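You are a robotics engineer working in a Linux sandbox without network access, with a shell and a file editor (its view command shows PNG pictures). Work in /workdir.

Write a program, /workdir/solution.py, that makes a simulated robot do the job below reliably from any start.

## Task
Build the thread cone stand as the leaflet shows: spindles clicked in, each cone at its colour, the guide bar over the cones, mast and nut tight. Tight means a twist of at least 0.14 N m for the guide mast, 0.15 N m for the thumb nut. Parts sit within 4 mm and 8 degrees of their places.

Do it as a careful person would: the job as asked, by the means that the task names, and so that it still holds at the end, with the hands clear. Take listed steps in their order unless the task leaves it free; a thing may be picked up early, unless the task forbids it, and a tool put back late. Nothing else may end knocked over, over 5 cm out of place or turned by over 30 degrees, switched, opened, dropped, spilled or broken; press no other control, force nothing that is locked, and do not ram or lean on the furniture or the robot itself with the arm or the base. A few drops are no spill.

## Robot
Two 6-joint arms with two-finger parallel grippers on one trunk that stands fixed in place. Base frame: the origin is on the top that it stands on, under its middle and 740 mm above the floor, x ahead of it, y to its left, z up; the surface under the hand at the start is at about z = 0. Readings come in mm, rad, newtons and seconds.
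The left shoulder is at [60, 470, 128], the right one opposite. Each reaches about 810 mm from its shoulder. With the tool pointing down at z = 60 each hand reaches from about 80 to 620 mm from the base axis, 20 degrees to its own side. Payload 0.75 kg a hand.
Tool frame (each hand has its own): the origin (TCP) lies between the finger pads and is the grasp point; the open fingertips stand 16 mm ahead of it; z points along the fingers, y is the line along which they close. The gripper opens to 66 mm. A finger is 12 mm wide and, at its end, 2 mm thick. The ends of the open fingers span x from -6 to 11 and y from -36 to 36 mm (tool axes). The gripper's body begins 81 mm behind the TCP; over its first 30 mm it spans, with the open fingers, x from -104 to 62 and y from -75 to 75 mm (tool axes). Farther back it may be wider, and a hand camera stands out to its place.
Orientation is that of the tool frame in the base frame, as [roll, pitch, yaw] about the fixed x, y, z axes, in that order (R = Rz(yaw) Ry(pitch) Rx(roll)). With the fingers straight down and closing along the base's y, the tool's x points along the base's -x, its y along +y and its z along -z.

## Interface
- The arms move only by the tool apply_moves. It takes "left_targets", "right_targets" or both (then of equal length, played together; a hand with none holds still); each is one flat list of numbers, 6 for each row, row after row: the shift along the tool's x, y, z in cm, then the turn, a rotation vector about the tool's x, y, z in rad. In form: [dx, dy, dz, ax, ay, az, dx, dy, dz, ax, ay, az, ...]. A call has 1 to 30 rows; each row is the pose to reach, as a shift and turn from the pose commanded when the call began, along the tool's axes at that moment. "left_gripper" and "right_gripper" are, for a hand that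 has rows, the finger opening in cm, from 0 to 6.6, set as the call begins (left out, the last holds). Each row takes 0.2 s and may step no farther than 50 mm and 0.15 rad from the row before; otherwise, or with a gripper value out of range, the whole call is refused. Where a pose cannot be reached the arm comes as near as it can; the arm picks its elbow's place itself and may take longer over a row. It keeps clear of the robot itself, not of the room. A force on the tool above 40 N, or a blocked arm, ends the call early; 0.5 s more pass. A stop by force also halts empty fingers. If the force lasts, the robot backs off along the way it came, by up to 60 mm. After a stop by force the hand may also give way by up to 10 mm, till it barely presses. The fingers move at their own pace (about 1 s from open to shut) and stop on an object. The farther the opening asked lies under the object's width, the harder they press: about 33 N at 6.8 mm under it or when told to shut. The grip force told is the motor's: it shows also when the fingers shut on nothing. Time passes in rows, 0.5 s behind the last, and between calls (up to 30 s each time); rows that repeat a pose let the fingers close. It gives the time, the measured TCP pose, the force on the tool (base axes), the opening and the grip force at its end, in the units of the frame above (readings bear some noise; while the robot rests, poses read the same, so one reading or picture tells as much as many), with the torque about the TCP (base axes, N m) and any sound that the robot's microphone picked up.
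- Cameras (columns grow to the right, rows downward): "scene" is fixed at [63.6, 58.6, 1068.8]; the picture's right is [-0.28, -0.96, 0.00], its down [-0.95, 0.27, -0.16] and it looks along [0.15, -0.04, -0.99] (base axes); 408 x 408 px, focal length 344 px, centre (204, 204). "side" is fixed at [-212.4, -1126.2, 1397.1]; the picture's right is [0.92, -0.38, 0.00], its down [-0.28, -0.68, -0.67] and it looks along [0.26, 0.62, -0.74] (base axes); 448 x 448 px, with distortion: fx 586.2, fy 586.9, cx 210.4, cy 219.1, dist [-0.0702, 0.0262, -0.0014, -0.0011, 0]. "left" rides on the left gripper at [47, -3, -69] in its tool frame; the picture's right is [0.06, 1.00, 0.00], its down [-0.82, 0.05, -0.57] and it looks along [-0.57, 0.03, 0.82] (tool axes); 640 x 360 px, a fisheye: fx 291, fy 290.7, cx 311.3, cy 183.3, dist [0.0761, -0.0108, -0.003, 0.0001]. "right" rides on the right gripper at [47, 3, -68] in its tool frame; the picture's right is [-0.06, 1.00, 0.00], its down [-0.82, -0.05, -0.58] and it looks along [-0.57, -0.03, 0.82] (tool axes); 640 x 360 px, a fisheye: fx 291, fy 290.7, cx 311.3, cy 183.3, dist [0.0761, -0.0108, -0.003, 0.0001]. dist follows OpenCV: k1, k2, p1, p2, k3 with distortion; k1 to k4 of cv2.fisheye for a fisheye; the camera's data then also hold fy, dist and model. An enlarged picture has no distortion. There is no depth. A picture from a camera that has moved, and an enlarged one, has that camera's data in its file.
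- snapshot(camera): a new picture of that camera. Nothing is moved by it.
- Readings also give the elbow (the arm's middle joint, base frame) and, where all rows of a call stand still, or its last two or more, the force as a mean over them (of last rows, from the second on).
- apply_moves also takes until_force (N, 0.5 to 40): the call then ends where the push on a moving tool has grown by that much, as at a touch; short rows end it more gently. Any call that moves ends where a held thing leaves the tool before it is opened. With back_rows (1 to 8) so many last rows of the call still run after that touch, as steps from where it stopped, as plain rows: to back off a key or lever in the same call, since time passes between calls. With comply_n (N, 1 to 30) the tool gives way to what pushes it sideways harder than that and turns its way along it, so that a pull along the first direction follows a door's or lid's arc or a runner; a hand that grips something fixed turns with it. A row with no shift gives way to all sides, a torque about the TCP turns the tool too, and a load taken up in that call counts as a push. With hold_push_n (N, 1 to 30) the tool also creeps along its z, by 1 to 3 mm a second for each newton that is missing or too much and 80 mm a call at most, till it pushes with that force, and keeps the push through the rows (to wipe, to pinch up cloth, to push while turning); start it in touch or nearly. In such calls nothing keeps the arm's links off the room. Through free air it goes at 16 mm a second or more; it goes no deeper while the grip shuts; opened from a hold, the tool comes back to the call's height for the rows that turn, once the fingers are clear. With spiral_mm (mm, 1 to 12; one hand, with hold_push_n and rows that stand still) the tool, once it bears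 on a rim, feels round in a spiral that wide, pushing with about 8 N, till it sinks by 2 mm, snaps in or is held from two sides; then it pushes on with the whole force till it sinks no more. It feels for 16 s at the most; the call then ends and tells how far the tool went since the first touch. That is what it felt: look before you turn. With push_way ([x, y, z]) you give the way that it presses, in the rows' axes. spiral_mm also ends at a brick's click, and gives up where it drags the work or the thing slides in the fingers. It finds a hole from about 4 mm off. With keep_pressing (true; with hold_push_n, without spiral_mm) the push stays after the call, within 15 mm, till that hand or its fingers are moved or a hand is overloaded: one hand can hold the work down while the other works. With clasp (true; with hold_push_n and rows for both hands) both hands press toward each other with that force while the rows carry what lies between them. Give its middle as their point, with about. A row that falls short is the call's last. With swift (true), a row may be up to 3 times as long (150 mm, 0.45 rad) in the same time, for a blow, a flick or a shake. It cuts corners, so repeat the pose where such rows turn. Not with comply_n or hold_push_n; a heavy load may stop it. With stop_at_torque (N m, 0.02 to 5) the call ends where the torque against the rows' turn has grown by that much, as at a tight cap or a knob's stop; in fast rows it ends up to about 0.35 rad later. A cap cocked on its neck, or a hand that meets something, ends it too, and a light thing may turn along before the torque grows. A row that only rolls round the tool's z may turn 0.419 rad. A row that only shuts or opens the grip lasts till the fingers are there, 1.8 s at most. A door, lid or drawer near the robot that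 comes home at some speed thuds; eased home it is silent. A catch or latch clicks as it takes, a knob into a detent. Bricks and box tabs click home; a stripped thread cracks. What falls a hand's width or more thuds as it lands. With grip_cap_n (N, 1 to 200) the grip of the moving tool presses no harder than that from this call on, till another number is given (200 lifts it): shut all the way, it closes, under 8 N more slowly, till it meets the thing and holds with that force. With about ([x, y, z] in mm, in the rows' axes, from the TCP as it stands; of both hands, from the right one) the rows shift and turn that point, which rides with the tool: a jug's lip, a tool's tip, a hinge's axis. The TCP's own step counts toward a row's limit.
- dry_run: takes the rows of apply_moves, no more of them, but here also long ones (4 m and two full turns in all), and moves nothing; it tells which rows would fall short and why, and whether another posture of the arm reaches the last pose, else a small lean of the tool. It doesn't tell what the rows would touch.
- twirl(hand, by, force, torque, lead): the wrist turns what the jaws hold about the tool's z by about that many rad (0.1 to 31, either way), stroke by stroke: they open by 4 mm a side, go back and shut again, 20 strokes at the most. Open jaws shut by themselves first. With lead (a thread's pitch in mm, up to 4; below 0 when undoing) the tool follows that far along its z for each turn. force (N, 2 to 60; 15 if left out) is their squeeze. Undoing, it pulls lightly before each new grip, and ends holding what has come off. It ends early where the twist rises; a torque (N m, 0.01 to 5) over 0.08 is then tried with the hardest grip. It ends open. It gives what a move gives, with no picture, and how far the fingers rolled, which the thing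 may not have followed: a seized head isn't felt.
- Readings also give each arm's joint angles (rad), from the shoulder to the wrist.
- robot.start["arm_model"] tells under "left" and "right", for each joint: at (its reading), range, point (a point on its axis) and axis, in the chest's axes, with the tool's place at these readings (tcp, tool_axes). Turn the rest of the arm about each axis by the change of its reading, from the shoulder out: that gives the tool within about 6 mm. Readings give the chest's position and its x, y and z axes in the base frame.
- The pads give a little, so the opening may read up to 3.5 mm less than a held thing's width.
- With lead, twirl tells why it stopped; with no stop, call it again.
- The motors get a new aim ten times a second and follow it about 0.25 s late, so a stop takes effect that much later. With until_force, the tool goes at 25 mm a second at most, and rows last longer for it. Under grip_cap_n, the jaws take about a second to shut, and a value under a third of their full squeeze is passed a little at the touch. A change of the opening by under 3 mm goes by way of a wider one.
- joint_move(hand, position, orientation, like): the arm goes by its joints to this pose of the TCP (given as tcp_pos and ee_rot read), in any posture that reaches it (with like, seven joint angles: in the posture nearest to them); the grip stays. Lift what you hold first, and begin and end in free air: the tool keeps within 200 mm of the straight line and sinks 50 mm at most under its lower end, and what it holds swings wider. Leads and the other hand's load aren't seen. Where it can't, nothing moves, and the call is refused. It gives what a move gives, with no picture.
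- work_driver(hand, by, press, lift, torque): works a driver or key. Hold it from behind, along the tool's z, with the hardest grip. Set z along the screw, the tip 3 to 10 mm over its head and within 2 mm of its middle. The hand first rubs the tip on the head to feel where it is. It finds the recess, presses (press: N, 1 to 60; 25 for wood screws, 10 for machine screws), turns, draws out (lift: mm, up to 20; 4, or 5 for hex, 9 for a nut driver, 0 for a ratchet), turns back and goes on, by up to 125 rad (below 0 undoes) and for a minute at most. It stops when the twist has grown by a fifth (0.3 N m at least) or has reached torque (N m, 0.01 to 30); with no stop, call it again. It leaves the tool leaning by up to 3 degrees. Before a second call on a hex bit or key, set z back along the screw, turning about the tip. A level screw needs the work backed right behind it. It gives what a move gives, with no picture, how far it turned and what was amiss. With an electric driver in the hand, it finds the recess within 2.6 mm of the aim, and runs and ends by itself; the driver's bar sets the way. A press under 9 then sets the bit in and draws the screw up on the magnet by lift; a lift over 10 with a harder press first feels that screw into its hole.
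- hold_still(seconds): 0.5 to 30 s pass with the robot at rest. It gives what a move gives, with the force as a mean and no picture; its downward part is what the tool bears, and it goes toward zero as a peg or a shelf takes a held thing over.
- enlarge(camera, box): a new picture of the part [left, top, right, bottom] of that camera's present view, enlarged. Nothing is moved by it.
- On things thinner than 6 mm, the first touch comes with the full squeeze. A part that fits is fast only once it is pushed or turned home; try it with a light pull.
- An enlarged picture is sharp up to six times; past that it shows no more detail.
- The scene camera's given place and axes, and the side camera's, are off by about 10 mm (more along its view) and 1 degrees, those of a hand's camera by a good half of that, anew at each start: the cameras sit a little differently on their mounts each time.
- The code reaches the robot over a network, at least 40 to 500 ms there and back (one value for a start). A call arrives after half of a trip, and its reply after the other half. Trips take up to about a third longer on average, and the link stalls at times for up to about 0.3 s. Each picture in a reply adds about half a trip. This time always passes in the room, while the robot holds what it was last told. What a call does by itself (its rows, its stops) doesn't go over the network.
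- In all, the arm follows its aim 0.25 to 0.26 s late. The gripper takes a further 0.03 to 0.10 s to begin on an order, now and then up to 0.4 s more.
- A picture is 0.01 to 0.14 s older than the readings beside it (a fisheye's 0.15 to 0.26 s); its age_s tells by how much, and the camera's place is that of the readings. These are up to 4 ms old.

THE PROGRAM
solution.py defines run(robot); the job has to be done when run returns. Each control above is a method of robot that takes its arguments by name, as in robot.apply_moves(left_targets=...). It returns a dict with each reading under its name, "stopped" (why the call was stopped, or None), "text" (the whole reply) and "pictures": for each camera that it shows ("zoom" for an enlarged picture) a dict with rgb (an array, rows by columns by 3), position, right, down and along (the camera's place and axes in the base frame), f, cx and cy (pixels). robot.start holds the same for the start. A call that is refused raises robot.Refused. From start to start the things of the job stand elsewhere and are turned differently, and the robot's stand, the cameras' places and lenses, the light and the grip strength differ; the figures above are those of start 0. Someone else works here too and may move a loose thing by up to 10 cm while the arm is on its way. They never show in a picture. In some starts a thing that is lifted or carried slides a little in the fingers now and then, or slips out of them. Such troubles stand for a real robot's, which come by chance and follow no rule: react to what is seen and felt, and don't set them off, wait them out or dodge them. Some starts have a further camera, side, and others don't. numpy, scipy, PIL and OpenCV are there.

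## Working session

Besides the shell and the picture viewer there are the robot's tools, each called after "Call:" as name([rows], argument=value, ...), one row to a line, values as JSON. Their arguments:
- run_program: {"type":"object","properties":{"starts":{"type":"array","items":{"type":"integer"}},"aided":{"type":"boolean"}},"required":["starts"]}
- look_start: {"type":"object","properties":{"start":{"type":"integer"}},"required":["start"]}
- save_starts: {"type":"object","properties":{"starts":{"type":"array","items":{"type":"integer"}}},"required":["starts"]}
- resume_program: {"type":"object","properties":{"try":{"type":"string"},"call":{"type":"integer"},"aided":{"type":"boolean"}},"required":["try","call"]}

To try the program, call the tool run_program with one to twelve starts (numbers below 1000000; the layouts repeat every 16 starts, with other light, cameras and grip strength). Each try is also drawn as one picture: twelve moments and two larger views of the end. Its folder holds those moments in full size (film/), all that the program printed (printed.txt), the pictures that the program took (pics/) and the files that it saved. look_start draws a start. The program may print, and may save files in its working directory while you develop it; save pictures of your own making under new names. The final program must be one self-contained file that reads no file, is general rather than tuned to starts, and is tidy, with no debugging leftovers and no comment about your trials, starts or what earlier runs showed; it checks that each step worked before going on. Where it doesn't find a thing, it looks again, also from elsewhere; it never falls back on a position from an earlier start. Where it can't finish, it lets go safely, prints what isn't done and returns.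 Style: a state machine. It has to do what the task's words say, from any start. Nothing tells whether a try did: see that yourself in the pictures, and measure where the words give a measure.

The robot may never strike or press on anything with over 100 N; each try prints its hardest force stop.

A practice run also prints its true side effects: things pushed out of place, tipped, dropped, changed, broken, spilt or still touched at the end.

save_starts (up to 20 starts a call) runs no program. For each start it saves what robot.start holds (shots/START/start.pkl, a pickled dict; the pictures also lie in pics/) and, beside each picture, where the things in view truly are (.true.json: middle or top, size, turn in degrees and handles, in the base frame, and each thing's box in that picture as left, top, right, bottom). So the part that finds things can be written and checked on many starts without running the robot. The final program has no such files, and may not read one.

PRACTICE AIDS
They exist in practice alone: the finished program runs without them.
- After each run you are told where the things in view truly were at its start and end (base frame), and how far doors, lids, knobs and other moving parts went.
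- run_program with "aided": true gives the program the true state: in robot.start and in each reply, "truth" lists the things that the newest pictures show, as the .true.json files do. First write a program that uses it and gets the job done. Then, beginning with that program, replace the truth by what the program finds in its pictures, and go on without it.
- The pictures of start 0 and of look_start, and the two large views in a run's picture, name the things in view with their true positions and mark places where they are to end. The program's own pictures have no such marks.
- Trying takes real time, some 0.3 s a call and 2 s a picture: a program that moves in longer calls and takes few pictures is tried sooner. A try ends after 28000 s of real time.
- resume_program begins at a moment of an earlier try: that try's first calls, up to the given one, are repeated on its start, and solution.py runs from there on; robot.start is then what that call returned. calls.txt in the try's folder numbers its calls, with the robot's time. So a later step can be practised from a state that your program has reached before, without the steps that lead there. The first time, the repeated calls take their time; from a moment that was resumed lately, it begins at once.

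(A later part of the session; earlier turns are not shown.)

```bash
cd /workdir; cat src/h_layout.py
```

```text
# ---------------------------------------------------------------- the parts and where they are

PAD = np.array([1.5, 0.0, 6.0])
ON_AXIS = np.array([0.0, 0.0, 6.0])
TIP_CORNERS = np.array([(-1.3, 0.0, 15.3), (8.6, 0.0, 15.3)])
BACK_OFF = 45.0


class Grasp:
    """A way to hold a part: the pads at a height on its axis, the fingers leaning off that axis.
    A bite limits how far the fingertips reach past the axis, for thin parts that lie."""

    def __init__(self, shape, height, lean, cost, bite=np.inf, pad=PAD):
        self.height, self.lean, self.cost = height, np.radians(lean), cost
        T = pose(DOWN @ about(1, -self.lean), height * UP) @ pose(p=-pad)
        forward = np.sign(T[0, 2])
        T[0, 3] -= forward * max((carry(T, TIP_CORNERS)[:, 0] * forward).max() - bite, 0)
        self.T = flat_pose(0, 0, np.pi / 2) @ T
        self.pad = carry(inverse(self.T), height * UP)
        self.width = 2 * shape.radius_at(np.clip(height + span(8, 1), 0.1, shape.height - 0.1)).max()
        self.opening = min(self.width + 18, 66.0)
        run = np.array([backed(self.T, distance) for distance in (0, 15, 30)])
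        self.possible = gaps(shape.blocks(np.eye(4)), placed(run, hand_balls(self.opening))).min() > 1


@dataclass(eq=False)
class Kind:
    """One sort of thing. Heights on the stand are those of its foot over the table."""

    name: str
    shape: Solid
    colour: tuple = None        # None for bare metal
    usual: tuple = (0,)         # tilts in degrees at which it is laid out ...
    raised: float = 0.0         # ... so far over the surface
    fallen: tuple = ()          # further tilts at which it may come to rest
    lying: float = 90.0         # its tilt on its side
    balance: float = 0.0        # the height of its middle of weight
    styles: list = ()           # ways to hold it
    guide: str = None           # the kind over whose top it goes
    play: float = 2.0           # how far off centre it still goes in
    entry: float = None         # where it meets the stand
    depth: float = 3.0          # so far under that it is in
    rest: float = None          # where it ends
    thread: float = 0.0         # how much of the way there is screwed
    head: float = None          # the height at which it is gripped for that

    def __post_init__(self):
        self.grasps = [grasp for grasp in (Grasp(self.shape, *style) for style in self.styles) if grasp.possible]
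        self.turning = Grasp(self.shape, self.head, 0, 0, pad=ON_AXIS) if self.thread else None


def styles(height, costs, *more):
    return [(height, lean, cost, *more) for lean, cost in costs.items()]


ANY_LEAN = {0: 2, 15: 0, 30: 1, 45: 4, 60: 9, -15: 3, -30: 5, -45: 7, -60: 12}
OVERTURNING = {lean: 10 for lean in (90, 120, 135, 150, -90, -120, -135, -150)}
KINDS = {kind.name: kind for kind in (
    Kind("cone", CONE, usual=(0, 95.9), lying=95.9, balance=36, play=4.0, entry=94.0, rest=33.0,
         styles=styles(56, ANY_LEAN) + styles(40, {45: 8, 60: 10, -45: 10, -60: 12, 90: 10})),
    Kind("rack", RACK, (160, 131, 80)),
    Kind("bar", BAR, (198, 194, 167), raised=10.0, fallen=(0,), balance=4.5, guide="mast", entry=192.0, rest=175.0,
         styles=styles(11.5, {0: 0}) + styles(12.5, {12: 3, -12: 3, 25: 8, -25: 8})),
    Kind("mast", MAST, fallen=(90.3,), lying=90.3, balance=73, entry=36.0, rest=BASE_TOP, thread=5.3, head=143,
         styles=styles(140, {0: 0, 15: 2, 30: 5, 45: 9, -15: 4}) + styles(85, {45: 12, 60: 12, -45: 14, -60: 14})),
    Kind("adapter", ADAPTER, (150, 147, 124), usual=(0, 23), fallen=(105.3, 180), lying=105.3, balance=13,
         guide="spindle", entry=94.0, rest=BASE_TOP, styles=styles(23, ANY_LEAN) + styles(16, OVERTURNING)),
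    Kind("nut", NUT, (44, 44, 38), fallen=(90, 180), balance=9, guide="mast", entry=192.0, depth=1.5, rest=184.0, thread=5.3,
         head=17, styles=styles(12, {0: 0}, np.inf, ON_AXIS) + styles(11, {30: 20, 45: 20, -45: 20}) + styles(6, OVERTURNING)),
    Kind("spindle", SPINDLE, usual=(), fallen=(90,), balance=40, entry=BASE_TOP, rest=13.0,
         styles=styles(54, {20: 2, 30: 0, 45: 4}) + styles(49, {53: 10, 60: 16}) + styles(44, {35: 12, 45: 12, 60: 14, -45: 18}, 1.8)))}


class Part:
    """A thing of the kit. Its pose T is None while it is lost; its seat is None while it is loose."""

    def __init__(self, name, thread_colour=None):
        self.kind, self.shape, self.thread_colour = KINDS[name], KINDS[name].shape, thread_colour
        self.colour = tuple(0.74 * np.array(THREAD_COLOURS[thread_colour])) if thread_colour else self.kind.colour
        self.T = self.seat = None
        self.doubt = 3.0
        self.failures = 0

    def __str__(self):
        return f"{self.thread_colour} cone" if self.thread_colour else self.kind.name


class Seat:
    """A place on the stand. Its part is fast once it is clicked in or tight, and done once it is seen to sit."""

    def __init__(self, name, y=0.0, thread_colour=None):
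        self.kind, self.y, self.thread_colour = KINDS[name], y, thread_colour
        self.part = None
        self.fast = self.done = False
        self.strokes = 0

    def __str__(self):
        return " ".join(filter(None, [self.thread_colour, self.kind.name, self.y and f"at {self.y:+.0f} mm"]))

    def takes(self, part):
        return part.kind is self.kind and part.thread_colour == self.thread_colour

    def fill(self, part, fast):
        self.part, self.fast, part.seat = part, fast, self

    def vacate(self):
        self.part.seat = None
        self.part, self.fast, self.done = None, False, False


class Layout(Bench):
    """All that is known to stand on the table."""

    def __init__(self):
        super().__init__()
        self.shoulders = []
        self.parts = [Part("cone", colour) for colour in THREAD_COLOURS]
        self.parts += [Part(name) for name in ["rack", "bar", "mast"] + 4 * ["adapter"] + ["nut"] + 4 * ["spindle"]]
        self.seats = []
        self.holders, self.clutter, self.misled = {}, [], []

    def list_seats(self, colours):
        """The seats in the leaflet's order of steps; colours are those of the labels, by seat."""
        self.seats = [Seat("mast")] + [Seat(name, y) for name in ("spindle", "adapter") for y in sorted(SEATS)]
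        self.seats += [Seat("cone", y, colours[y]) for y in sorted(SEATS, key=abs)] + [Seat("bar"), Seat("nut")]

    def part(self, name):
        return next(part for part in self.parts if part.kind.name == name)

    def lost(self):
        return [part for part in self.parts if part.T is None]

    def seat_pose(self, seat, z=None):
        return self.base @ pose(p=(0, seat.y, seat.kind.rest if z is None else z))

    def within(self, seat, T, height):
        """Whether the pose T is upright over the seat, with the foot no higher than that."""
        off = inverse(self.seat_pose(seat, height)) @ T
        return length(off[:2, 3]) < 4.5 and off[2, 3] < 0 and tilt_of(T) < 0.12

    def engaged(self, seat, T):
        return T is not None and self.within(seat, T, seat.kind.entry - seat.kind.depth)

    def sits(self, seat, T):
        return T is not None and self.within(seat, T, seat.kind.rest + (2.5 if seat.kind.thread else 4.5))

    def move_base(self, base):
        for part in self.parts:
            if part.seat:
                part.T = base @ inverse(self.base) @ part.T
        self.base = base

    def level(self, points):
        """The height of the surface under the points."""
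        on = [(np.abs(carry(inverse(T), points)[..., :2]) < half).all(-1) for T, half in ((self.base, BASE_HALF), (self.mat, MAT_HALF))]
        return np.select(on, [BASE_TOP, MAT_TOP], 0.0)

    def guide(self, seat):
        """The part over whose top the seat's part has to go, if any."""
        return next((other.part for other in self.seats if other.kind.name == seat.kind.guide and other.y == seat.y), None)

    def lift(self, part):
        """How far to lift a part to get it clear, also of the spindle or stud that it may be on."""
        seats = [seat for seat in self.seats if seat.kind is part.kind and length((self.seat_pose(seat) - part.T)[:2, 3]) < 12]
        return max([30.0] + [seat.kind.entry + 12 - part.T[2, 3] for seat in seats])

    def locate(self, view, doubt):
        """Corrects a view's predicted pose, and the base's. Gives the information gained, or None."""
        predicted, off = view.T, np.sqrt(np.diag(doubt)[:3].max())
        if off > 12:
            view.T = self.base @ inverse(self.search_base(view, self.base, 100, span(0.14, 0.02))[1]) @ view.T
        if off > 1.5 and self.fit_marks(view, np.r_[[15.0] * 3, [0.07] * 3]):
            doubt = np.diag(np.r_[[5.0] * 3, [0.03] * 3] ** 2)
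        information, base, on_base, on_mat = self.fit_edges(view, doubt, 0.7)
        if on_base + on_mat < 25:
            view.T = predicted
            return None
        self.move_base(base)
        return information

    def solids(self, *but):
        solids = [(BASE, self.base), (STUD, shifted(self.base, BASE_TOP * UP))]
        return solids + [(part.shape, part.T) for part in self.parts if part not in but and part.T is not None]

    def note_holders(self):
        """The bar is laid out on two rests, the mast on a peg; these stay behind."""
        bar, mast = self.part("bar").T, self.part("mast").T
        if bar is not None:
            self.holders.setdefault("bar", block(shifted(bar, -KINDS["bar"].raised * UP), (21, 95, 10)))
        if mast is not None:
            self.holders.setdefault("mast", post(*mast[:2, 3], 4, MAT_TOP + 15))

    def leaflet(self):
        """The leaflet leans back from just behind the mat."""
        foot = self.mat @ pose(about(1, np.radians(27)), (MAT_HALF[0] + 20, 0, 0))
        return block(foot @ pose(p=(150, 0, 150)), (150, 330, 170))

    def fixtures(self):
        """What stands round the work and is not to be touched."""
        x, y, _ = np.mean(self.shoulders, 0) - (60, 0, 0)
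        blocks = [self.leaflet(), post(x, y, 40, 1200), post(x, y, 75, 30)]
        for x, y, _ in self.shoulders:
            blocks += [post(x, y, 112, 25), post(x, y, 82, 90), post(x, y, 62, 165)]
        return blocks + self.clutter

    def blocks(self, but=None):
        if self.base is None:
            return []
        blocks = [block(flat_pose(0, 0, 0, -50), (3000, 3000, 50)), block(self.mat, (*MAT_HALF, MAT_TOP))]
        return blocks + list(self.holders.values()) + self.fixtures() + [b for shape, T in self.solids(but) for b in shape.blocks(T)]


# ---------------------------------------------------------------- choosing hands and grasps

class Transfer:
    """One hand takes a part to its seat or, if seat is None, to a resting pose on the way."""

    def __init__(self, hand, part, grasp, turn_, seat, goal):
        self.hand, self.part, self.grasp, self.seat, self.goal = hand, part, grasp, seat, goal
        self.grip = turn_ @ grasp.T
        self.troubles = 0


class Planner:
    """Finds grasps that are free both where a part is and where it goes."""

    def __init__(self, layout, hands):
        self.layout, self.hands = layout, hands

    def rate(self, hand, part, T, grasps, rises, blocks):
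        """The least cost of each grasp with the part at T, and the part's turn that gives it."""
        costs, turns = np.full(len(grasps), np.inf), [None] * len(grasps)
        for k, grasp in enumerate(grasps):
            tools = T @ part.shape.turns @ grasp.T
            slant = np.abs(tools[:, 2, 1])
            usable = np.nonzero((tools[:, 2, 2] < -0.45) & (slant < 0.4))[0]
            if len(usable):
                runs = np.stack([tools, backed(tools, BACK_OFF)] + [shifted(tools, rise * UP) for rise in rises], 1)[usable]
                cost = Mover(hand, blocks, grasp.opening).rate(runs) + 40 * slant[usable]
                costs[k] = cost.min() + 0.3 * abs(grasp.height - part.kind.balance) * np.sin(tilt_of(T))
                turns[k] = part.shape.turns[usable[cost.argmin()]]
        return costs, turns

    def at_rest(self, part, T):
        blocks = self.layout.blocks(part)
        return [self.rate(hand, part, T, part.kind.grasps, [30], blocks) for hand in self.hands]

    def at_seat(self, part, seat):
        kind, blocks = part.kind, self.layout.blocks(part)
        drop = kind.entry - kind.rest
        costs = [self.rate(hand, part, self.layout.seat_pose(seat), kind.grasps, [drop / 2, drop + 22], blocks)[0] for hand in self.hands]
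        return np.array(costs) + np.array([np.inf if kind.name == "nut" and grasp.lean else 0 for grasp in kind.grasps])

    def best(self, part, picks, places, seat, goal):
        """The cheapest transfer, and its cost."""
        total = np.array([costs for costs, _ in picks]) + places + [grasp.cost for grasp in part.kind.grasps]
        if part.failures:
            total += np.random.default_rng(part.failures).uniform(0, 5 * min(part.failures, 4), total.shape)
        h, k = np.unravel_index(total.argmin(), total.shape)
        if not np.isfinite(total[h, k]):
            return np.inf, None
        return total[h, k], Transfer(self.hands[h], part, part.kind.grasps[k], picks[h][1][k], seat, goal)

    def screwing(self, seat):
        """The hand that can best turn the seat's part from above, and the tool's pose with the wrist wound back."""
        grasp, options = seat.kind.turning, []
        height = np.clip(seat.part.T[2, 3], seat.kind.rest, seat.kind.rest + seat.kind.thread)
        tools = self.layout.seat_pose(seat, height) @ seat.kind.shape.turns @ grasp.T
        for hand in self.hands:
            tool = tools[np.abs(hand.posture(tools)[:, 5]).argmin()]
            cost = Mover(hand, self.layout.blocks(seat.part), grasp.opening).rate(np.array([[tool, backed(tool, 35)]]))[0]
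            options.append((cost, hand, tools[np.abs(hand.posture(tools)[:, 5] + hand.STROKE - 0.1).argmin()]))
        cost, hand, tool = min(options, key=lambda option: option[0])
        if not np.isfinite(cost):
            raise Trouble(f"no hand can turn the {seat}")
        return hand, tool

    def swinging(self, bar):
        """The hand that can best turn the bar into line."""
        costs = [hand.fork(bar, self.layout.seat_pose(bar.seat))[1] for hand in self.hands]
        if not np.isfinite(min(costs)):
            raise Trouble("no hand can turn the bar")
        return self.hands[np.argmin(costs)]

    def resting_poses(self, part, upright):
        """Free spots on the mat for setting the part down, those between the arms first."""
        layout = self.layout
        spots = carry(layout.mat, grid(span(120, 15), span(360, 20), [0.0]))
        blocks = layout.blocks(part)[2:]
        extent = part.shape.radius if upright else part.shape.reach
        room = gaps(blocks, np.c_[spots[:, :2], np.full((len(spots), 2), (20.0, 0.0))][:, None]) - extent
        room = np.minimum(room, (MAT_HALF - np.abs(carry(inverse(layout.mat), spots)[:, :2])).min(1) + 8 - extent)
        reach = np.max([length(spots[:, :2] - shoulder[:2]) for shoulder in layout.shoulders], 0)
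        chosen = []
        for i in np.argsort(reach - 2 * np.minimum(room, 30)):
            if room[i] > 12 and len(chosen) < 7 and all(length(spots[i] - other) > 50 for other in chosen):
                chosen.append(spots[i])
        if upright:
            return [part.shape.resting(x, y, MAT_TOP) for x, y, _ in chosen]
        return [part.shape.resting(x, y, MAT_TOP, azimuth, np.radians(part.kind.lying)) for x, y, _ in chosen[:3]
                for azimuth in np.arange(4) * np.pi / 2]

    def refuge(self, hand):
        """A resting pose at which the hand can leave what it holds, or None."""
        part = hand.part
        for upright in (True, False) if part.kind.name != "spindle" else (False,):
            for T in self.resting_poses(part, upright):
                if np.isfinite(hand.tools_for(T, [30, 60])[1].min()):
                    return T
        return None

    def next_transfer(self, seats, parts):
        """The best transfer toward one of the seats, by way of a resting pose if there is no direct one."""
        pairs = [(seat, part) for seat in seats for part in parts if seat.takes(part)]
        picks = {part: self.at_rest(part, part.T) for part in {part for _, part in pairs}}
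        places = {seat: self.at_seat(part, seat) for seat, part in dict(pairs).items()}
        options = []
        for seat, part in pairs:
            cost, transfer = self.best(part, picks[part], places[seat], seat, None)
            options.append((cost + 8 * seats.index(seat) + 10 * part.failures, transfer))
        cost, transfer = min(options, key=lambda option: option[0])
        if cost < 75:
            return transfer
        pairs.sort(key=lambda pair: np.min([costs for costs, _ in picks[pair[1]]]) + 10 * pair[1].failures)
        for seat, part in pairs[:4]:
            upright = tilt_of(part.T) < 2.3 and part.kind.name != "spindle"
            for T in self.resting_poses(part, upright):
                there = self.at_rest(part, T)
                first, relay = self.best(part, picks[part], np.array([costs for costs, _ in there]), None, T)
                second = self.best(part, there, places[seat], seat, None)[0]
                if tilt_of(T) < tilt_of(part.T) - 1:
                    second = min(second, 150)
                options.append((max(first, second) + 25, relay))
            if min(cost for cost, _ in options) < 100:
                break
        cost, transfer = min(options, key=lambda option: option[0])
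        if not np.isfinite(cost):
            raise Trouble(f"no hand can bring the {pairs[0][1]} to its seat")
        return transfer
```

```bash
cd /workdir; cat src/i_hand.py
```

```text
# ---------------------------------------------------------------- looking, taking, placing and screwing

class Hand(Arm):
    """An arm at work. While it has a part, hold is that part's pose in the tool's frame."""

    PARKED = np.array([0.86, -0.5, 1.92, 0.0, 1.74, 0.0])
    TOUR = [(-50, 60, 270, 0, 0, 0), (-40, 40, 180, -70, 15, 110), (-30, 30, 170, -20, 42, 120),
            (-40, 50, 170, 60, 20, 90), (-30, 60, 180, -30, 35, 180), (-10, 40, 180, -120, 35, 60)]
    LOOKOUTS = [(65, 330, 15), (85, 225, 20), (45, 230, 30), (42, 380, 10), (10, 260, 20)]
    HOVER = 22.0
    STROKE = 2.8
    TIGHT, AMPLE = 0.2, 0.31

    def __init__(self, link, side, layout):
        super().__init__(link, side)
        self.layout = layout
        self.mirror = 1 if side == "left" else -1
        self.home = self.PARKED * [self.mirror, 1, 1, 1, 1, 1]
        self.part = self.grasp = self.hold = None

    # ---- seeing

    def aimed(self, view):
        view.T = self.tool @ self.calibration.mount()
        view.hand = (self.tool, self.width)
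        return view

    def look(self):
        """Takes a picture, and finds from the edges of base and mat where the hand truly is."""
        self.correction = np.eye(4)
        view = self.aimed(self.link.picture(self.side))
        information = self.layout.locate(view, self.calibration.doubt(self.q))
        if information is not None:
            self.calibration.learn(self.q, view.T, information)
            self.correction = view.T @ inverse(self.calibration.camera(self.q))
        return self.aimed(view)

    def lookouts(self):
        """Postures high over this arm's half of the table, from which the camera sees all of it."""
        shoulder, postures = self.linkage.shoulder, []
        for azimuth, out, lean in self.LOOKOUTS:
            facing = about(2, np.radians(-self.mirror * azimuth))
            postures.append(self.posture(pose(facing @ about(1, np.radians(lean)) @ DOWN, shoulder + facing @ (out, 0, 125))))
        return postures

    def calibrate(self):
        """Looks at the base from several sides, with the fingers now open and now half shut."""
        shots = []
        for x, y, z, yaw, lean, side in self.TOUR:
            yaw, lean, side = np.radians([self.mirror * yaw, lean, self.mirror * side])
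            R = about(2, side) @ about(1, lean) @ about(2, yaw - side) @ DOWN
            shifts = np.array(sorted(grid(span(40, 20) - 20, self.mirror * np.arange(0, 200, 20), [0, 40, 80]), key=length))
            stops = pose(R, self.layout.base[:3, 3] + (x, self.mirror * y, z) + shifts)
            free = np.isfinite(self.mover(66).rate(stops[:, None], 30.0))
            if free.any():
                opening = (66, 30)[len(shots) % 2]
                self.travel(stops[free.argmax()], opening)
                shots.append((self.look(), opening))
        if len(self.calibration.sightings) < 3:
            raise Trouble(f"the {self.side} camera does not find the base")
        fit_mount(self.calibration, shots)

    def zoom(self, points):
        """An enlarged picture of the points."""
        size = self.lens.size
        uv = np.clip(self.aimed(self.lens).project(points), 0, size)
        side = np.clip(np.ptp(uv, axis=0).max() + 36, 80, size[1])
        low = np.clip((uv.max(0) + uv.min(0) - side) / 2, 0, size - side)
        return self.aimed(self.link.picture(self.side, [*low, *(low + side)]))

    def covers(self, but):
        held = [(self.part.shape, self.held)] if self.part not in (None, but) else []
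        return self.layout.solids(but, self.part) + held

    def examine(self, part, T, spread, points=None):
        """The part's pose from an enlarged picture, or None if it does not show near T."""
        view = self.zoom(carry(T, part.shape.hull if points is None else points))
        view.covers = self.covers(part)
        for widening in (1, 3):
            found, score, _ = fit_shape(part.shape, T, spread * widening, [view])
            if score > 0.4:
                return found
        return None

    def viewpoints(self, part):
        """Yields None if the hand is near the part, then free poses from which it shows well, from two sides."""
        middle, covers = carry(part.T, part.shape.middle), self.covers(part)
        if length(self.tool[:3, 3] - middle) < part.shape.height + 80:
            yield None
        tools = np.array([backed(pose(about(2, yaw) @ DOWN @ about(1, -lean), middle), part.shape.height / 2 + distance)
                          for yaw, lean, distance in grid(np.arange(12) * np.pi / 6, (0.0, 0.5), (50, 100))])
        costs, points, chosen = self.mover(66).rate(tools[:, None], 15.0), carry(part.T, part.shape.body), []
        for k in np.nonzero(np.isfinite(costs))[0]:
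            self.lens.T, self.lens.hand, self.lens.covers = tools[k] @ self.calibration.mount(), (tools[k], 66), covers
            costs[k] += 60 * self.lens.hidden(points).mean() + 0.1 * length(self.lens.eye - middle)
        for k in np.argsort(costs)[:np.isfinite(costs).sum()]:
            if len(chosen) < 2 and all(length(difference(tools[k], other)[3:]) > 0.8 for other in chosen):
                chosen.append(tools[k])
                yield tools[k]

    def observe(self, part, spread, swivels=False):
        """The pose of a part that is about where it is believed, and turned anyhow if it swivels.
        It is seen from here, or else from elsewhere."""
        for T in self.viewpoints(part):
            if T is not None:
                self.travel(T, 66)
            view, guess = self.look(), part.T
            if swivels:
                view.covers = self.covers(part)
                guess = max(guess @ pose(about(2, span(np.pi / 2, 0.03))),
                            key=lambda T: Sighting(part.shape, T, view).likeness(T[None], 1.5)[0])
            found = self.examine(part, guess, spread)
            if found is not None:
                return found
        return None

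    @property
    def held(self):
        return self.tool @ self.hold

    @property
    def holds_something(self):
        return self.part is not None and self.width > 2.0

    def check_hold(self, slide=1.0):
        """Measures how the part sits in the fingers."""
        if not self.holds_something:
            raise Trouble(f"the {self.part} has slipped out of the fingers")
        x, y, z = self.tool[:3, :3].T
        spread = freedom(self.held, carry(self.tool, self.grasp.pad), [slide * x, 0.4 * y, slide * z],
                         [0.008 * x, 0.008 * z, slide * y / self.part.shape.reach])
        found = self.examine(self.part, self.held, spread)
        if found is None:
            raise Trouble(f"the {self.part} does not show in the fingers")
        self.hold = inverse(self.tool) @ found

    # ---- moving

    def mover(self, opening=0.0):
        load = placed(self.hold, self.part.shape.balls()) if self.part else None
        return Mover(self, self.layout.blocks(self.part), max(opening, self.width), load)

    def travel(self, T, opening=None):
        self.correction = np.eye(4)
        self.go(self.posture(T), opening)

    def go(self, q, opening=None):
        if not self.command_known:
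            self.renew_command()
        self.mover(opening or 0.0).go(q, opening)

    def withdraw(self):
        """From the start, with nothing seen yet: up and in, then round to the side."""
        self.renew_command()
        mover = Mover(self, [], 66)
        high = mover.raised(self.q, max(290 - self.tool[2, 3], 0), 60)
        corners = [self.q, high, np.r_[high[0], self.home[1:]], self.home]
        self.follow(np.concatenate([mover.between(a, b, 35) for a, b in zip(corners, corners[1:])]))

    def park(self):
        if np.abs(self.q - self.home).max() > 0.1:
            self.correction = np.eye(4)
            self.go(self.home)

    def settle(self, T, point, tolerance=0.8):
        """Steers a point of the tool to where it lies at the pose T, sideways more closely than in height."""
        for _ in range(4):
            miss = carry(T, point) - carry(self.tool, point)
            if miss[2] < -2.5:
                self.sink(point, -miss[2])
            elif miss[2] > 2.5:
                self.glide(T, 4)
            elif length(miss[:2]) > tolerance:
                self.steer(point, miss[:2])

    def reach_in(self, T, pad, tolerance=0.8):
        """The last stretch to a grasp."""
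        if self.mover().clearance(self.line(T, 6)).min() < -0.5:
            raise Trouble("something is in the way of the fingers")
        self.glide(backed(T, 12.0), 11)
        self.glide(T, 5)
        self.settle(T, pad, tolerance)

    def ease_to(self, T):
        """Glides to a pose nearby, unless the way there is tighter than where the hand is."""
        mover, path = self.mover(), self.line(T, 6)
        if self.linkage.slack(path).min() > 0 and mover.clearance(path).min() > min(mover.clearance(self.q) - 2, 5):
            self.glide(T, 6, free=False)

    def release(self, opening):
        """Opens the fingers and draws them back, as far as the arm reaches."""
        self.fingers(opening)
        self.part = None
        path = self.line(backed(self.tool, BACK_OFF), 9)
        self.follow(path[np.minimum.accumulate(self.linkage.slack(path)) > 0])

    def back_off(self):
        """Gets clear of whatever the fingers may touch."""
        self.part = None
        if self.width < 60:
            self.fingers(self.width + 16)
        if self.tool[2, 3] < 260:
            self.ease_to(backed(self.tool, BACK_OFF))

    # ---- taking and placing

    def pick(self, transfer):
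        part, grasp = transfer.part, transfer.grasp
        self.travel(backed(part.T @ transfer.grip, BACK_OFF), grasp.opening)
        self.look()
        expected, part.T = part.T, self.examine(part, part.T, part.shape.wobble(part.T, part.doubt))
        if part.T is None:
            self.layout.misled.append((part.kind, expected))
            raise Trouble(f"the {part} is not where it was")
        part.doubt = 1.5
        if part.shape.apart(part.T, expected) > 12:
            raise Trouble(f"the {part} has shifted")
        self.reach_in(part.T @ transfer.grip, grasp.pad)
        self.shut(part, grasp)
        planned = inverse(transfer.grip)
        self.hold = nudged(planned, difference(inverse(self.tool) @ part.T, planned) * [1, 0, 1, 0, 1, 0])
        self.part, self.grasp = part, grasp
        self.glide(shifted(self.tool, self.layout.lift(part) * UP), 5, free=False)
        self.check_hold(1.5)

    def shut(self, part, grasp):
        self.fingers(0)
        if abs(self.width - grasp.width + 2.2) > 4.5 or self.width < 2:
            raise Trouble(f"the fingers did not close on the {part}")

    def regain(self):
        """After a mishap: lifts the held part clear, and finds how it now sits in the fingers."""
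        if self.mover().clearance(self.q) < 20:
            self.ease_to(shifted(self.tool, 25 * UP))
        self.look()
        self.check_hold(3.0)

    def tools_for(self, goal, rises):
        """The poses of the tool that put the held part at the goal, and their costs."""
        tools = goal @ self.part.shape.turns @ inverse(self.hold)
        runs = np.stack([tools, backed(tools, BACK_OFF)] + [shifted(tools, rise * UP) for rise in rises], 1)
        return tools, Mover(self, self.layout.blocks(self.part), self.grasp.opening).rate(runs, -0.5)

    def tool_for(self, goal, rises, wind=0.0):
        """The best of those poses; wind favours a wound-back wrist."""
        tools, costs = self.tools_for(goal, rises)
        if not np.isfinite(costs.min()):
            raise Trouble(f"the {self.part} cannot be placed as it is held")
        return tools[(costs + wind * self.posture(tools)[:, 5]).argmin()]

    def peek(self, tool, point):
        """A pose near the given one from which the held part does not hide the point."""
        marks = point + np.r_[3.5 * ring(6), [-6 * UP]]
        mover = self.mover()
        for shift in sorted(grid(span(36, 9), span(36, 9), [0, 12]), key=length):
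            T = shifted(tool, shift)
            camera = T @ self.calibration.mount()
            local = inverse(T @ self.hold)
            hidden = self.part.shape.hides(carry(local, camera[:3, 3]), carry(local, marks), 1.0)
            hidden |= fingers_hide(T, self.width, camera[:3, 3], marks)
            if not hidden.any() and self.lens.inside(self.lens.project(marks, camera), 10).all():
                if np.isfinite(mover.rate(np.array([[T, tool]]), 8.0)[0]):
                    return T
        return tool

    def find_mouth(self, seat):
        """Where the part's foot is to meet the stand; the top of a spindle or of the mast is measured."""
        mouth, guide = self.layout.seat_pose(seat, seat.kind.entry), self.layout.guide(seat)
        if guide:
            height = guide.shape.height
            spread = freedom(guide.T, guide.T[:3, 3], turns=np.eye(3)[:2] * 0.8 / height)
            found = self.examine(guide, guide.T, spread, grid(span(8, 8), span(8, 8), [height - 16, height + 4]))
            if found is not None:
                mouth[:2, 3] = carry(found, height * UP)[:2]
        return mouth

    def feed(self, mouth, kind):
        """Centres the part's foot over the mouth and lowers it in. False if it stays on the rim."""
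        foot = self.hold[:3, 3]
        for _ in range(7):
            miss, arc = (mouth - self.held)[:3, 3], self.levers(foot)[:, 1]
            aside = miss[:2] - miss[2] * arc[:2] / arc[2]
            if miss[2] > -1.2:
                self.glide(shifted(self.tool, np.r_[aside, miss[2] + 6]), 4)
            elif length(aside) > kind.play / 4:
                self.steer(foot, aside)
            else:
                break
        for beyond in (kind.depth + 1.5, 5.5):
            self.sink(foot, max((self.held - mouth)[2, 3], 0) + beyond)
            if (mouth - self.held)[2, 3] > kind.depth:
                return True
        return False

    def turn_at(self, T):
        """The held part's turn about the z of T, as far as that turn does not matter."""
        yaw = yaw_of(inverse(T) @ self.held)
        return np.pi * round(yaw / np.pi) if isinstance(self.part.shape, Slab) else yaw

    def lower(self, goal):
        """Slides the held part straight down to the goal's level and on till it rests."""
        drop = (self.held - goal)[2, 3] - 2
        if drop > 3:
            self.glide(shifted(self.tool, -drop * UP), 5, free=False)
        stuck = False
        for _ in range(6):
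            pressed, stuck = stuck, self.sink(self.hold[:3, 3], 6.0 if stuck else 3.5) < 1.5
            if stuck and (pressed or (self.held - goal)[2, 3] < 2.5):
                break

    def enter(self, seat):
        """Brings the held part into its seat's mouth."""
        layout, kind = self.layout, seat.kind
        drop = kind.entry - kind.rest
        tool = self.tool_for(layout.seat_pose(seat), [drop / 2, drop + self.HOVER], 4.0 * (kind.name == "nut"))
        hover = shifted(tool, (drop + self.HOVER) * UP)
        if kind.guide:
            hover = self.peek(hover, layout.seat_pose(seat, kind.entry)[:3, 3])
        self.travel(hover)
        for aside in np.r_[np.zeros((2, 3)), 1.5 * ring(5)]:
            self.look()
            self.check_hold()
            mouth = shifted(self.find_mouth(seat), aside)
            over = mouth @ pose(about(2, self.turn_at(mouth))) @ inverse(self.hold)
            self.glide(shifted(over, 14 * UP))
            self.glide(shifted(over, 5 * UP), 4)
            if self.feed(mouth, kind):
                return
            self.glide(shifted(self.tool, 10 * UP), 5, free=False)
            self.glide(hover)
        raise Trouble(f"the {self.part} does not go onto its seat")

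    def set_down(self, goal):
        """Puts the held part on the mat at the goal."""
        self.travel(shifted(self.tool_for(goal, [30]), 30 * UP))
        self.look()
        self.check_hold()
        T = goal @ pose(about(2, self.turn_at(goal))) @ inverse(self.hold)
        self.glide(shifted(T, 5 * UP), 7)
        self.lower(goal)
        self.part.T, self.part.doubt = self.held, 2.0
        self.release(self.grasp.opening)

    def lay_down(self):
        """Lowers whatever is held till it touches, and lets go of it."""
        pad = self.grasp.pad
        while carry(self.tool, pad)[2] > self.layout.level(self.tool[:3, 3]) + 14 and self.holds_something:
            before = self.tool[2, 3]
            self.glide(shifted(self.tool, -7 * UP), 4, free=False)
            if before - self.tool[2, 3] < 3.5 and self.sink(pad, 5.0) < 1.5:
                break
        self.part.T = None
        self.back_off()

    # ---- screwing

    def twist(self):
        return -float(self.read("ft_torque") @ self.tool[:3, 2])

    def stroke(self):
        """One clockwise stroke with what the fingers hold. Where the twist rises it goes on in small
        steps, till that is ample or the fingers slip. Gives the highest twist that lasted, or 0."""
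        while not self.spin(self.STROKE, 0.22, stop_at_torque=0.1):
            twists, peak = [], 0.0
            while len(twists) < 12 and self.command[5] < self.STROKE + 0.15 and peak < self.AMPLE:
                self.spin(self.command[5] + 0.05)
                twists.append(self.twist())
                if len(twists) > 2:
                    peak = max(peak, np.mean(twists[-3:]))
                if len(twists) > 3 and peak < 0.1:
                    break
            if peak > 0.13 or self.command[5] > self.STROKE - 0.2:
                return peak if self.command[5] < self.STROKE + 0.15 or peak > self.AMPLE else 0.0
        return 0.0

    def screw(self, part, T):
        """Gives the part one stroke from the tool's pose T. True if it is tight then."""
        grasp = part.kind.turning
        self.travel(backed(T, 35), grasp.opening)
        self.look()
        self.reach_in(T, grasp.pad, 1.0)
        self.relax()
        self.shut(part, grasp)
        twist = self.stroke()
        self.release(grasp.opening)
        return twist > self.TIGHT

    def fork(self, bar, goal):
        """The best run of tool poses that turns the bar about the mast to the goal, and its cost."""
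        grasp = Grasp(BAR, 9, 0, 0, pad=ON_AXIS)
        forks = np.array([pose(p=(0, y, 0)) @ turn_ @ grasp.T for y in (-84, 84, -60, 60) for turn_ in BAR.turns])
        tools = blend(bar.T, goal, np.linspace(0, 1, 12)) @ forks[:, None]
        runs = np.concatenate([backed(tools[:, :1], 35), tools, backed(tools[:, -1:], 35)], 1)
        costs = Mover(self, self.layout.blocks(bar), 44).rate(runs) + np.repeat([0, 6], 4)
        return tools[costs.argmin()], costs.min()

    def swing(self, bar, goal):
        """Turns the bar about the mast to the goal, with the fingers as a loose fork."""
        tools = self.fork(bar, goal)[0]
        self.travel(backed(tools[0], 35), 44)
        self.look()
        self.reach_in(tools[0], ON_AXIS, 1.5)
        self.fingers(2 * BAR.half[0] + 1)
        self.follow(self.posture(tools), free=False)
        self.settle(tools[-1], ON_AXIS, 0.6)
        bar.T = goal
        self.release(36)

    def clicked(self):
        return [sound for sound in self.link.heard if sound in ("snap", "pop")][-1:] == ["snap"]

    def click(self):
        """Pushes the held spindle till it is heard to snap in."""
        for push in (4, 5.5, 7, 8):
            if not self.clicked():
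                self.sink(self.hold[:3, 3], push)
        if not self.clicked():
            raise Trouble("the spindle does not click in")
```

```bash
cd /workdir; cat src/k_job.py; cat dev/dj.py; cat dev/ck.py; cat dev/y11.py
```

```text
# ---------------------------------------------------------------- the state machine

class Job:
    """Each state is a method that does its work and returns the next state."""

    PATIENCE = 16

    def __init__(self, robot):
        self.link, self.layout = Link(robot), Layout()
        self.hands = [Hand(self.link, side, self.layout) for side in ("left", "right")]
        self.layout.shoulders = [hand.linkage.shoulder for hand in self.hands]
        self.planner, self.surveyor = Planner(self.layout, self.hands), Surveyor(self.layout)
        self.hand, self.seat, self.transfer = self.hands[0], None, None
        self.troubles = self.in_a_row = 0
        self.in_line = False

    def run(self, state):
        while state:
            try:
                state = state()
            except (Trouble, ArithmeticError, IndexError, ValueError, cv2.error) as trouble:
                print(f"{state.__name__}: {trouble}")
                self.troubles += 1
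                self.in_a_row += 1
                state = self.recover if self.in_a_row < self.PATIENCE else self.give_up

    def use(self, hand):
        """Only one arm is over the table at a time."""
        if hand is not self.hand:
            self.hand.park()
        self.hand = hand
        return hand

    def begin(self):
        for hand in self.hands:
            self.hand = hand
            hand.withdraw()
        return self.survey

    def survey(self):
        """Looks over the table with the fixed cameras."""
        for hand in self.hands:
            hand.park()
        self.transfer = None
        for camera in ("scene", "side"):
            if camera in self.link.robot.start["pictures"] and (camera == "scene" or self.layout.lost()):
                self.surveyor.survey(camera, table_view(self.link, camera))
        return self.search if self.layout.base is None else self.calibrate

    def calibrate(self):
        for k, hand in enumerate(self.hands):
            if hand.calibration.mount_sighting is None:
                self.use(hand).calibrate()
                self.layout.shoulders[k] = hand.linkage.shoulder + hand.calibration.theta[10:13]
        return self.search if self.layout.lost() else self.choose

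    def search(self):
        """Looks for what is lost with the hands' cameras."""
        for hand in self.hands:
            for q in hand.lookouts():
                if self.layout.base is None:
                    self.use(hand).go(q, 66)
                    if self.surveyor.anchor(hand.aimed(self.link.picture(hand.side)), hand.calibration.doubt(hand.q)):
                        return self.survey
                elif self.layout.lost():
                    self.use(hand).go(q, 66)
                    self.surveyor.take_stock(Finder(self.layout, hand.look()), self.troubles > 0)
        return self.give_up if self.layout.base is None else self.choose

    def choose(self):
        """Decides on the next step of the leaflet."""
        layout, self.transfer = self.layout, None
        seats = [seat for seat in layout.seats if not seat.done]
        if not seats:
            return self.straighten
        self.seat = seats[0]
        seats = [seat for seat in seats if seat.kind is self.seat.kind]
        loose = [part for part in layout.parts if part.T is not None and not part.seat and any(seat.takes(part) for seat in seats)]
        if self.seat.kind.thread and loose and layout.engaged(self.seat, loose[0].T):
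            self.seat.fill(loose[0], False)
        for seat in seats:
            if seat.part:
                self.seat = seat
                return self.inspect
        if not loose:
            self.in_a_row += 4
            raise Trouble(f"no part for the {self.seat} is to be found")
        self.transfer = self.planner.next_transfer(seats, loose)
        return self.pick

    def pick(self):
        self.use(self.transfer.hand).pick(self.transfer)
        return self.place if self.transfer.seat else self.set_down

    def set_down(self):
        self.hand.set_down(self.transfer.goal)
        return self.choose

    def place(self):
        hand, seat = self.hand, self.transfer.seat
        self.link.heard.clear()
        hand.enter(seat)
        if seat.kind.name == "nut":
            hand.stroke()
        else:
            hand.lower(self.layout.seat_pose(seat, seat.kind.rest + seat.kind.thread))
        if seat.kind.name == "spindle":
            hand.click()
        return self.let_go

    def let_go(self):
        hand, self.seat = self.hand, self.transfer.seat
        hand.part.T = hand.held
        self.seat.fill(hand.part, False)
        hand.release(hand.grasp.opening)
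        self.seat.fast = hand.clicked() if self.seat.kind.name == "spindle" else not self.seat.kind.thread
        return self.inspect

    def inspect(self):
        """Checks the part on the seat; one that sits wrong is loose again."""
        layout, seat, part = self.layout, self.seat, self.seat.part
        part.T = self.hand.observe(part, part.shape.wobble(part.T, 1.5))
        if seat.fast and layout.sits(seat, part.T):
            seat.done, self.in_a_row = True, self.in_a_row * (seat.kind.name == "nut")
            part.T = layout.seat_pose(seat) @ pose(about(2, yaw_of(inverse(layout.base) @ part.T)))
            return self.choose
        if seat.kind.thread and layout.engaged(seat, part.T):
            return self.straighten if seat.kind.guide else self.fasten
        seat.vacate()
        raise Trouble(f"the {part} does not sit right")

    def straighten(self):
        """Brings the bar into line over the cones, where it is not."""
        layout, bar, nut = self.layout, self.layout.part("bar"), self.layout.seats[-1]
        for _ in range(4):
            found = self.hand.observe(bar, freedom(bar.T, bar.T[:3, 3], 0.5 * np.eye(3), np.diag([0.006, 0.006, 0.03])), True)
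            if found is None:
                raise Trouble("the bar does not show on the mast")
            askew = np.arctan(np.tan(yaw_of(inverse(layout.base) @ found)))
            bar.T = layout.seat_pose(bar.seat) @ pose(about(2, askew))
            self.in_line = abs(askew) < (0.028 if nut.done else 0.02)
            if self.in_line:
                return self.finish if nut.done else self.fasten
            nut.fast = nut.done = False
            self.use(self.planner.swinging(bar)).swing(bar, layout.seat_pose(bar.seat))
        raise Trouble("the bar does not stay in line")

    def fasten(self):
        """One stroke on the mast or the nut."""
        seat, self.in_line = self.seat, False
        seat.strokes += 1
        if seat.strokes > 25:
            return self.give_up
        hand, T = self.planner.screwing(seat)
        seat.fast = self.use(hand).screw(seat.part, T)
        seat.part.T = self.layout.seat_pose(seat, max(seat.part.T[2, 3] - 1, seat.kind.rest))
        return self.inspect

    def recover(self):
        """After any trouble: saves a part that is still held; else gets clear and looks anew."""
        hand, transfer = self.hand, self.transfer
        if hand.holds_something:
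            transfer.troubles += 1
            if transfer.seat and self.layout.engaged(transfer.seat, hand.held):
                return self.let_go
            return self.carry_on if transfer.troubles < 5 else self.put_away
        if transfer:
            transfer.part.failures += 1
        if hand.part:
            hand.part.T = None
        hand.back_off()
        return self.survey

    def carry_on(self):
        self.hand.regain()
        return self.place if self.transfer.seat else self.set_down

    def put_away(self):
        """Sets down a part that does not get to its goal, to take it anew."""
        hand, part = self.hand, self.hand.part
        part.failures += 1
        spot = self.planner.refuge(hand) if self.transfer.troubles < 8 else None
        if spot is not None and self.transfer.troubles < 6:
            hand.set_down(spot)
            return self.survey
        if spot is not None:
            hand.travel(shifted(hand.tool_for(spot, [60]), 60 * UP))
        hand.lay_down()
        return self.survey

    def give_up(self):
        hand = self.hand
        if self.in_a_row < self.PATIENCE + 2:
            hand.lay_down() if hand.holds_something else hand.back_off()
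        return self.finish

    def finish(self):
        if self.in_a_row < self.PATIENCE + 4:
            self.hand.park()
        missing = [str(seat) for seat in self.layout.seats if not seat.done] if self.layout.seats else ["all (no base found)"]
        missing += [] if self.in_line else ["bar in line over the cones"]
        print("Not done: " + ", ".join(missing) if missing else "The stand is built.")
        return None


def run(robot):
    job = Job(robot)
    job.run(job.begin)


import os, pickle, sys, time, traceback
np.set_printoptions(linewidth=220,precision=1,suppress=True)
LOG=[]; STATE=['']; NOTES=open('notes.txt','a')
class Counter:
    def __init__(s,robot,n=0): s.__dict__.update(_r=robot,n=n,start=robot.start,Refused=robot.Refused,truth=robot.start.get('truth'))
    def __getattr__(s,name):
        f=getattr(s._r,name)
        def g(**k):
            s.n+=1; r=f(**k)
            if r.get('truth'): s.truth=r['truth']
            new={k:v for k,v in r.items() if not k.startswith(('left','right','chest')) and k not in('time_s','text','pictures','truth','stopped')}
            if r.get('heard') or r.get('stopped'): note('  reply',name,r.get('heard'),(r.get('stopped') or '')[:75])
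            return r
        return g
def note(*a):
    print(f'[{JOB.link.robot.n if JOB else 0}]',*a,file=NOTES,flush=True)
JOB=None
def _name(shape): return next((k for k,o in globals().items() if o is shape),None)
_picture=Link.picture
def picture(self,camera,box=None):
    v=_picture(self,camera,box); v.n=self.robot.n; v.file=f"{v.n:03d}_{camera if box is None else 'zoom'}.png"; v.state=STATE[0]; v.fits=[]; v.camera=camera
    v.q={h.side:h.q for h in JOB.hands}.get(camera); flush(); LOG.append(v); return v
Link.picture=picture
def flush():
    for i,v in enumerate(LOG[:-8]):
        if not isinstance(v,dict): LOG[i]=slim(v)
def slim(v):
    if isinstance(v,dict): return v
    d={k:x for k,x in v.__dict__.items() if k not in('rgb','cache')}; d['covers']=[(_name(s),T) for s,T in v.covers]; return d
_fit_shape=fit_shape
def fit_shape(shape,prior,spread,views,*a,**k):
    r=_fit_shape(shape,prior,spread,views,*a,**k); d=difference(r[0],prior)
    if hasattr(views[0],'fits'): views[0].fits.append((_name(shape),prior,spread,r[0],r[1]))
    if STATE[0] not in('survey','search'):
        rel=inverse(JOB.layout.base)@r[0]
        note('  fit',_name(shape),'%.2f'%r[1],'moved',d[:3],np.degrees(d[3:]),'at',rel[:3,3],np.degrees(rel[:2,2]),'sd',length(r[2][:3]).round(2).tolist())
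    return r
_fit_edges=Bench.fit_edges
def fit_edges(self,view,doubt,*a,**k):
    T=view.T; r=_fit_edges(self,view,doubt,*a,**k); d=difference(view.T,T); view.edges=r[2:]; view.predicted=T
    note('  look',r[2:],d[:3],np.degrees(d[3:]),'sd %.1f'%np.sqrt(np.diag(doubt)[:3].max()),'base',r[1][:2,3],'%.2f'%np.degrees(yaw_of(r[1]))); return r
Bench.fit_edges=fit_edges
TRACE=[]
def tracing(name):
    f=getattr(Arm,name)
    def g(self,*a,**k):
        r=f(self,*a,**k); p=carry(inverse(JOB.layout.base),self.held[:3,3] if self.part else self.tool[:3,3]); TRACE.append(f"{name[:2]}{p[0]:.1f},{p[1]:.1f},{p[2]:.1f}"+(f"(F{self.force[2]:.0f})" if name=='sink' else '')); return r
    setattr(Arm,name,g)
for _n in('steer','sink','glide'): tracing(_n)
_twist=Hand.twist
def twist(self):
    r=_twist(self); TRACE.append('%.2f:%.2f'%(self.q[5],r)); return r
Hand.twist=twist
def traced(cls,name):
    f=getattr(cls,name)
    def g(self,*a,**k):
        del TRACE[:-1]
        try: r=f(self,*a,**k)
        except Trouble: note(' ',name,'FAILED',*TRACE); raise
        note(' ',name,r if r is not None else '',*TRACE,'tw %.2f'%_twist(self) if name=='stroke' else ''); return r
    setattr(cls,name,g)
for _n in('feed','lower','click','settle','stroke'): traced(Hand,_n)
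_fingers=Arm.fingers
def fingers(self,opening,*a,**k):
    _fingers(self,opening,*a,**k)
    if opening==0: note('  shut',self.width,self.read('finger_force'))
Arm.fingers=fingers
_take=Surveyor.take_stock
def take_stock(self,finder,*a):
    L=self.layout; before={p:p.T for p in L.parts}; t=time.process_time(); _take(self,finder,*a); n=JOB.link.robot.n
    note('  stock %.0fs'%(time.process_time()-t),'lost',*map(str,L.lost()),'|',*[f"{p}:{p.T[:3,3]},{np.degrees(tilt_of(p.T)):.0f}".replace('  ',' ') for p in L.parts if p.T is not None and (before[p] is None or p.shape.apart(before[p],p.T)>5)])
    im=np.ascontiguousarray(finder.view.rgb[:,:,::-1].clip(0,255).astype(np.uint8)); cv2.imwrite(f'table_{n}.jpg',im,[cv2.IMWRITE_JPEG_QUALITY,97])
    pickle.dump({k:x for k,x in finder.view.__dict__.items() if k in('size','focal','centre','fisheye','told','T','hand')},open(f'table_{n}.pkl','wb'))
    for s,T in L.solids():
        for u in finder.view.project(carry(T,Sighting(s,T,finder.view,True).points)): cv2.circle(im,tuple(np.clip(u,-9,5000).round().astype(int).tolist()),0,(255,0,255),-1)
    cv2.imwrite(f'stock_{n}.jpg',im)
Surveyor.take_stock=take_stock
_ffit=Finder.fit
def ffit(self,part,T):
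    r=_ffit(self,part,T)
    if r[0]>.3 and JOB.troubles: note('    try',part,'%.2f'%r[0],r[1][:3,3],'%.0f'%np.degrees(tilt_of(r[1])))
    return r
Finder.fit=ffit
def checkpoint(job,state):
    G=globals(); named={id(v):k for k,v in G.items() if (isinstance(v,type) and v.__module__==View.__module__) or (k.isupper() and k!='JOB' and type(v).__module__==View.__module__)}
    for k,v in KINDS.items():
        named[id(v)]='@kind:'+k
    class P(pickle.Pickler):
        def persistent_id(s,o):
            if o is job.link.robot: return '@robot'
            if o is job.layout.pictures: return '@pictures'
            if any(o is h.lens.rgb for h in job.hands): return '@none'
            for c,b in job.surveyor.backgrounds.items():
                if o is b:
                    f=os.path.abspath(f'bg_{c}.pkl')
                    if not os.path.exists(f): pickle.dump([x.astype(np.float16) for x in b],open(f,'wb'))
                    return '@bg:'+c
            if isinstance(o,dict) and 'pictures' in o and o is job.link.readings: return '@readings'
            return named.get(id(o))
    for h in job.hands: h.newest=(None,None)
    with open(f'ck_{job.link.robot.n}.pkl','wb') as f: pickle.dump((job.link.robot.n,state.__name__,{k:v for k,v in job.link.readings.items() if k!='pictures'}),f); P(f).dump(job)
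def restore(path,robot):
    with open(path,'rb') as f:
        n,state,readings=pickle.load(f); c=Counter(robot,n)
        class U(pickle.Unpickler):
            def persistent_load(s,k):
                return tuple(x.astype(np.float32) for x in pickle.load(open(os.path.dirname(path)+f'/bg_{k[4:]}.pkl','rb'))) if k.startswith('@bg:') else c if k=='@robot' else None if k=='@none' else readings if k=='@readings' else Bench().pictures if k=='@pictures' else KINDS[k[6:]] if k.startswith('@kind:') else globals()[k]
        job=U(f).load()
    return job,getattr(job,state)
def tru(name,cam='scene'):
    return [(t['centre'],t.get('tilt'),t['yaw']) for t in JOB.link.robot.snapshot(camera=cam).get('truth',[]) if name in t['name']]
RESUME=None; UNTIL=None
def run(robot):
    global JOB
    if RESUME: JOB,state=restore('/workdir/runs/'+RESUME,robot)
    else: JOB=Job(Counter(robot)); state=JOB.begin
    t0=time.time()
    def wrap(name):
        f=getattr(Job,name)
        def g(self):
            STATE[0]=name; checkpoint(self,g); t=self.transfer
            if UNTIL and UNTIL(self,name): return None
            note(name.upper(),'t=%.0f'%self.link.readings['time_s'],'real %.0f'%(time.time()-t0),f"{t.hand.side} {t.part} -> {t.seat} h={t.grasp.height} lean={np.degrees(t.grasp.lean):.0f}" if name=='pick' else '')
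            try: return f(self)
            except Trouble as e: note('TROUBLE',e); raise
            except Exception as e: note('ERROR',traceback.format_exc()); raise
        g.__name__=name; setattr(Job,name,g)
    for name in('begin','survey','search','calibrate','choose','pick','set_down','place','let_go','inspect','straighten','fasten','recover','carry_on','put_away','finish','give_up'):
        if hasattr(Job,name): wrap(name)
    try: JOB.run(getattr(JOB,state.__name__))
    finally:
        pickle.dump([slim(v) for v in LOG],open('views.pkl','wb'))
        print('calls',JOB.link.robot.n,'real %.0f'%(time.time()-t0),'done',sum(s.done for s in JOB.layout.seats),'troubles',JOB.troubles)
from core import *
import os
class FakeRobot:
    Refused=Exception
def ck(run,n):
    d=glob.glob(f'/workdir/runs/{run}*')[0]
    with open(f'{d}/ck_{n}.pkl','rb') as f:
        n,state,readings=pickle.load(f); G=globals()
        class U(pickle.Unpickler):
            def persistent_load(s,k):
                return tuple(x.astype(np.float32) for x in pickle.load(open(d+f'/bg_{k[4:]}.pkl','rb'))) if k.startswith('@bg:') else FakeRobot() if k=='@robot' else None if k=='@none' else readings if k=='@readings' else Bench().pictures if k=='@pictures' else KINDS[k[6:]] if k.startswith('@kind:') else G[k]
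        return U(f).load()
def cks(run): return sorted(int(f.split('_')[-1][:-4]) for f in glob.glob(f'/workdir/runs/{run}*/ck_*.pkl'))
def before(run,n): return ck(run,max(k for k in cks(run) if k<=n))

def run(robot):
    global JOB
    job,state=restore('/workdir/runs/027_start45/ck_422.pkl',robot); JOB=job
    job.link.readings=robot.start; h=job.hands[1]; job.link.robot.n=0
    for a in job.hands: a.forget_command(); a.withdraw()
    _call=Link.call
    def call(self,control,**k):
        if control=='apply_moves':
            r=robot.dry_run(**{a:b for a,b in k.items() if 'targets' in a}); note('DRY',list(r),r['text'][:900])
        r=_call(self,control,**k)
        note(control,[l for l in r['text'].split('\n') if not re.match(r'(left|right|chest)[_ ]|time_s',l)],[x for x in r if not re.match(r'(left|right|chest)[_ ]|time_s',x)]); return r
    Link.call=call
    t=job.transfer
    T=shifted(backed(t.part.T@t.grip,BACK_OFF),0*UP)
    h.correction=np.eye(4)
    for c in h.mover(66).route(h.posture(T)): note('corner',c.round(2).tolist(),h.linkage.forward(c)[0][:3,3])
    job.layout.parts[2].T=None
    h.travel(T,t.grasp.opening); note('miss',(h.command-h.q)*1000)
    h.look(); h.glide(backed(t.part.T@t.grip,12),11); note('miss',(h.command-h.q)*1000,h.q.round(2).tolist())
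    h.glide(t.part.T@t.grip,5); note('miss',(h.command-h.q)*1000,h.q.round(2).tolist())
    h.glide(T,8); note('miss',(h.command-h.q)*1000,h.q.round(2).tolist())
    Link.call=_call
    h.renew_command(); h.go(h.home); h.renew_command()
    # map of what the robot allows, by dry runs from the parked pose
    dice=np.random.default_rng(1); R=[]
    for i in range(700):
        q=np.array([dice.uniform(-.9,.3),dice.uniform(-1.3,.3),dice.uniform(1.9,3.05),dice.normal(0,.5),dice.uniform(.3,2.1),dice.uniform(-2.9,2.9)])
        for k in range(200):
            T=h.linkage.forward(q)[0]; r=length((T[:3,3]-h.linkage.shoulder)[:2])
            if 5<T[2,3]<150 and r<230 and T[2,2]<-.4: break
            q=np.array([dice.uniform(-.9,.3),dice.uniform(-1.3,.6),dice.uniform(1.7,3.05),dice.normal(0,.5),dice.uniform(.3,2.1),dice.uniform(-2.9,2.9)])
        via=h.home.copy(); via[[0,3,5]]=q[[0,3,5]]
        steps=inverse(h.linkage.forward(h.command)[0])@h.linkage.forward(np.array([(h.home+via)/2,via,(via+q)/2,q]))[0]
        try: r=robot.dry_run(right_targets=np.c_[steps[:,:3,3]/10,turn_vector(steps[:,:3,:3])].ravel().tolist())
        except robot.Refused as e: r={'text':'refused '+str(e)}
        R.append((q,r['text']))
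    pickle.dump(R,open('dry.pkl','wb'))
```

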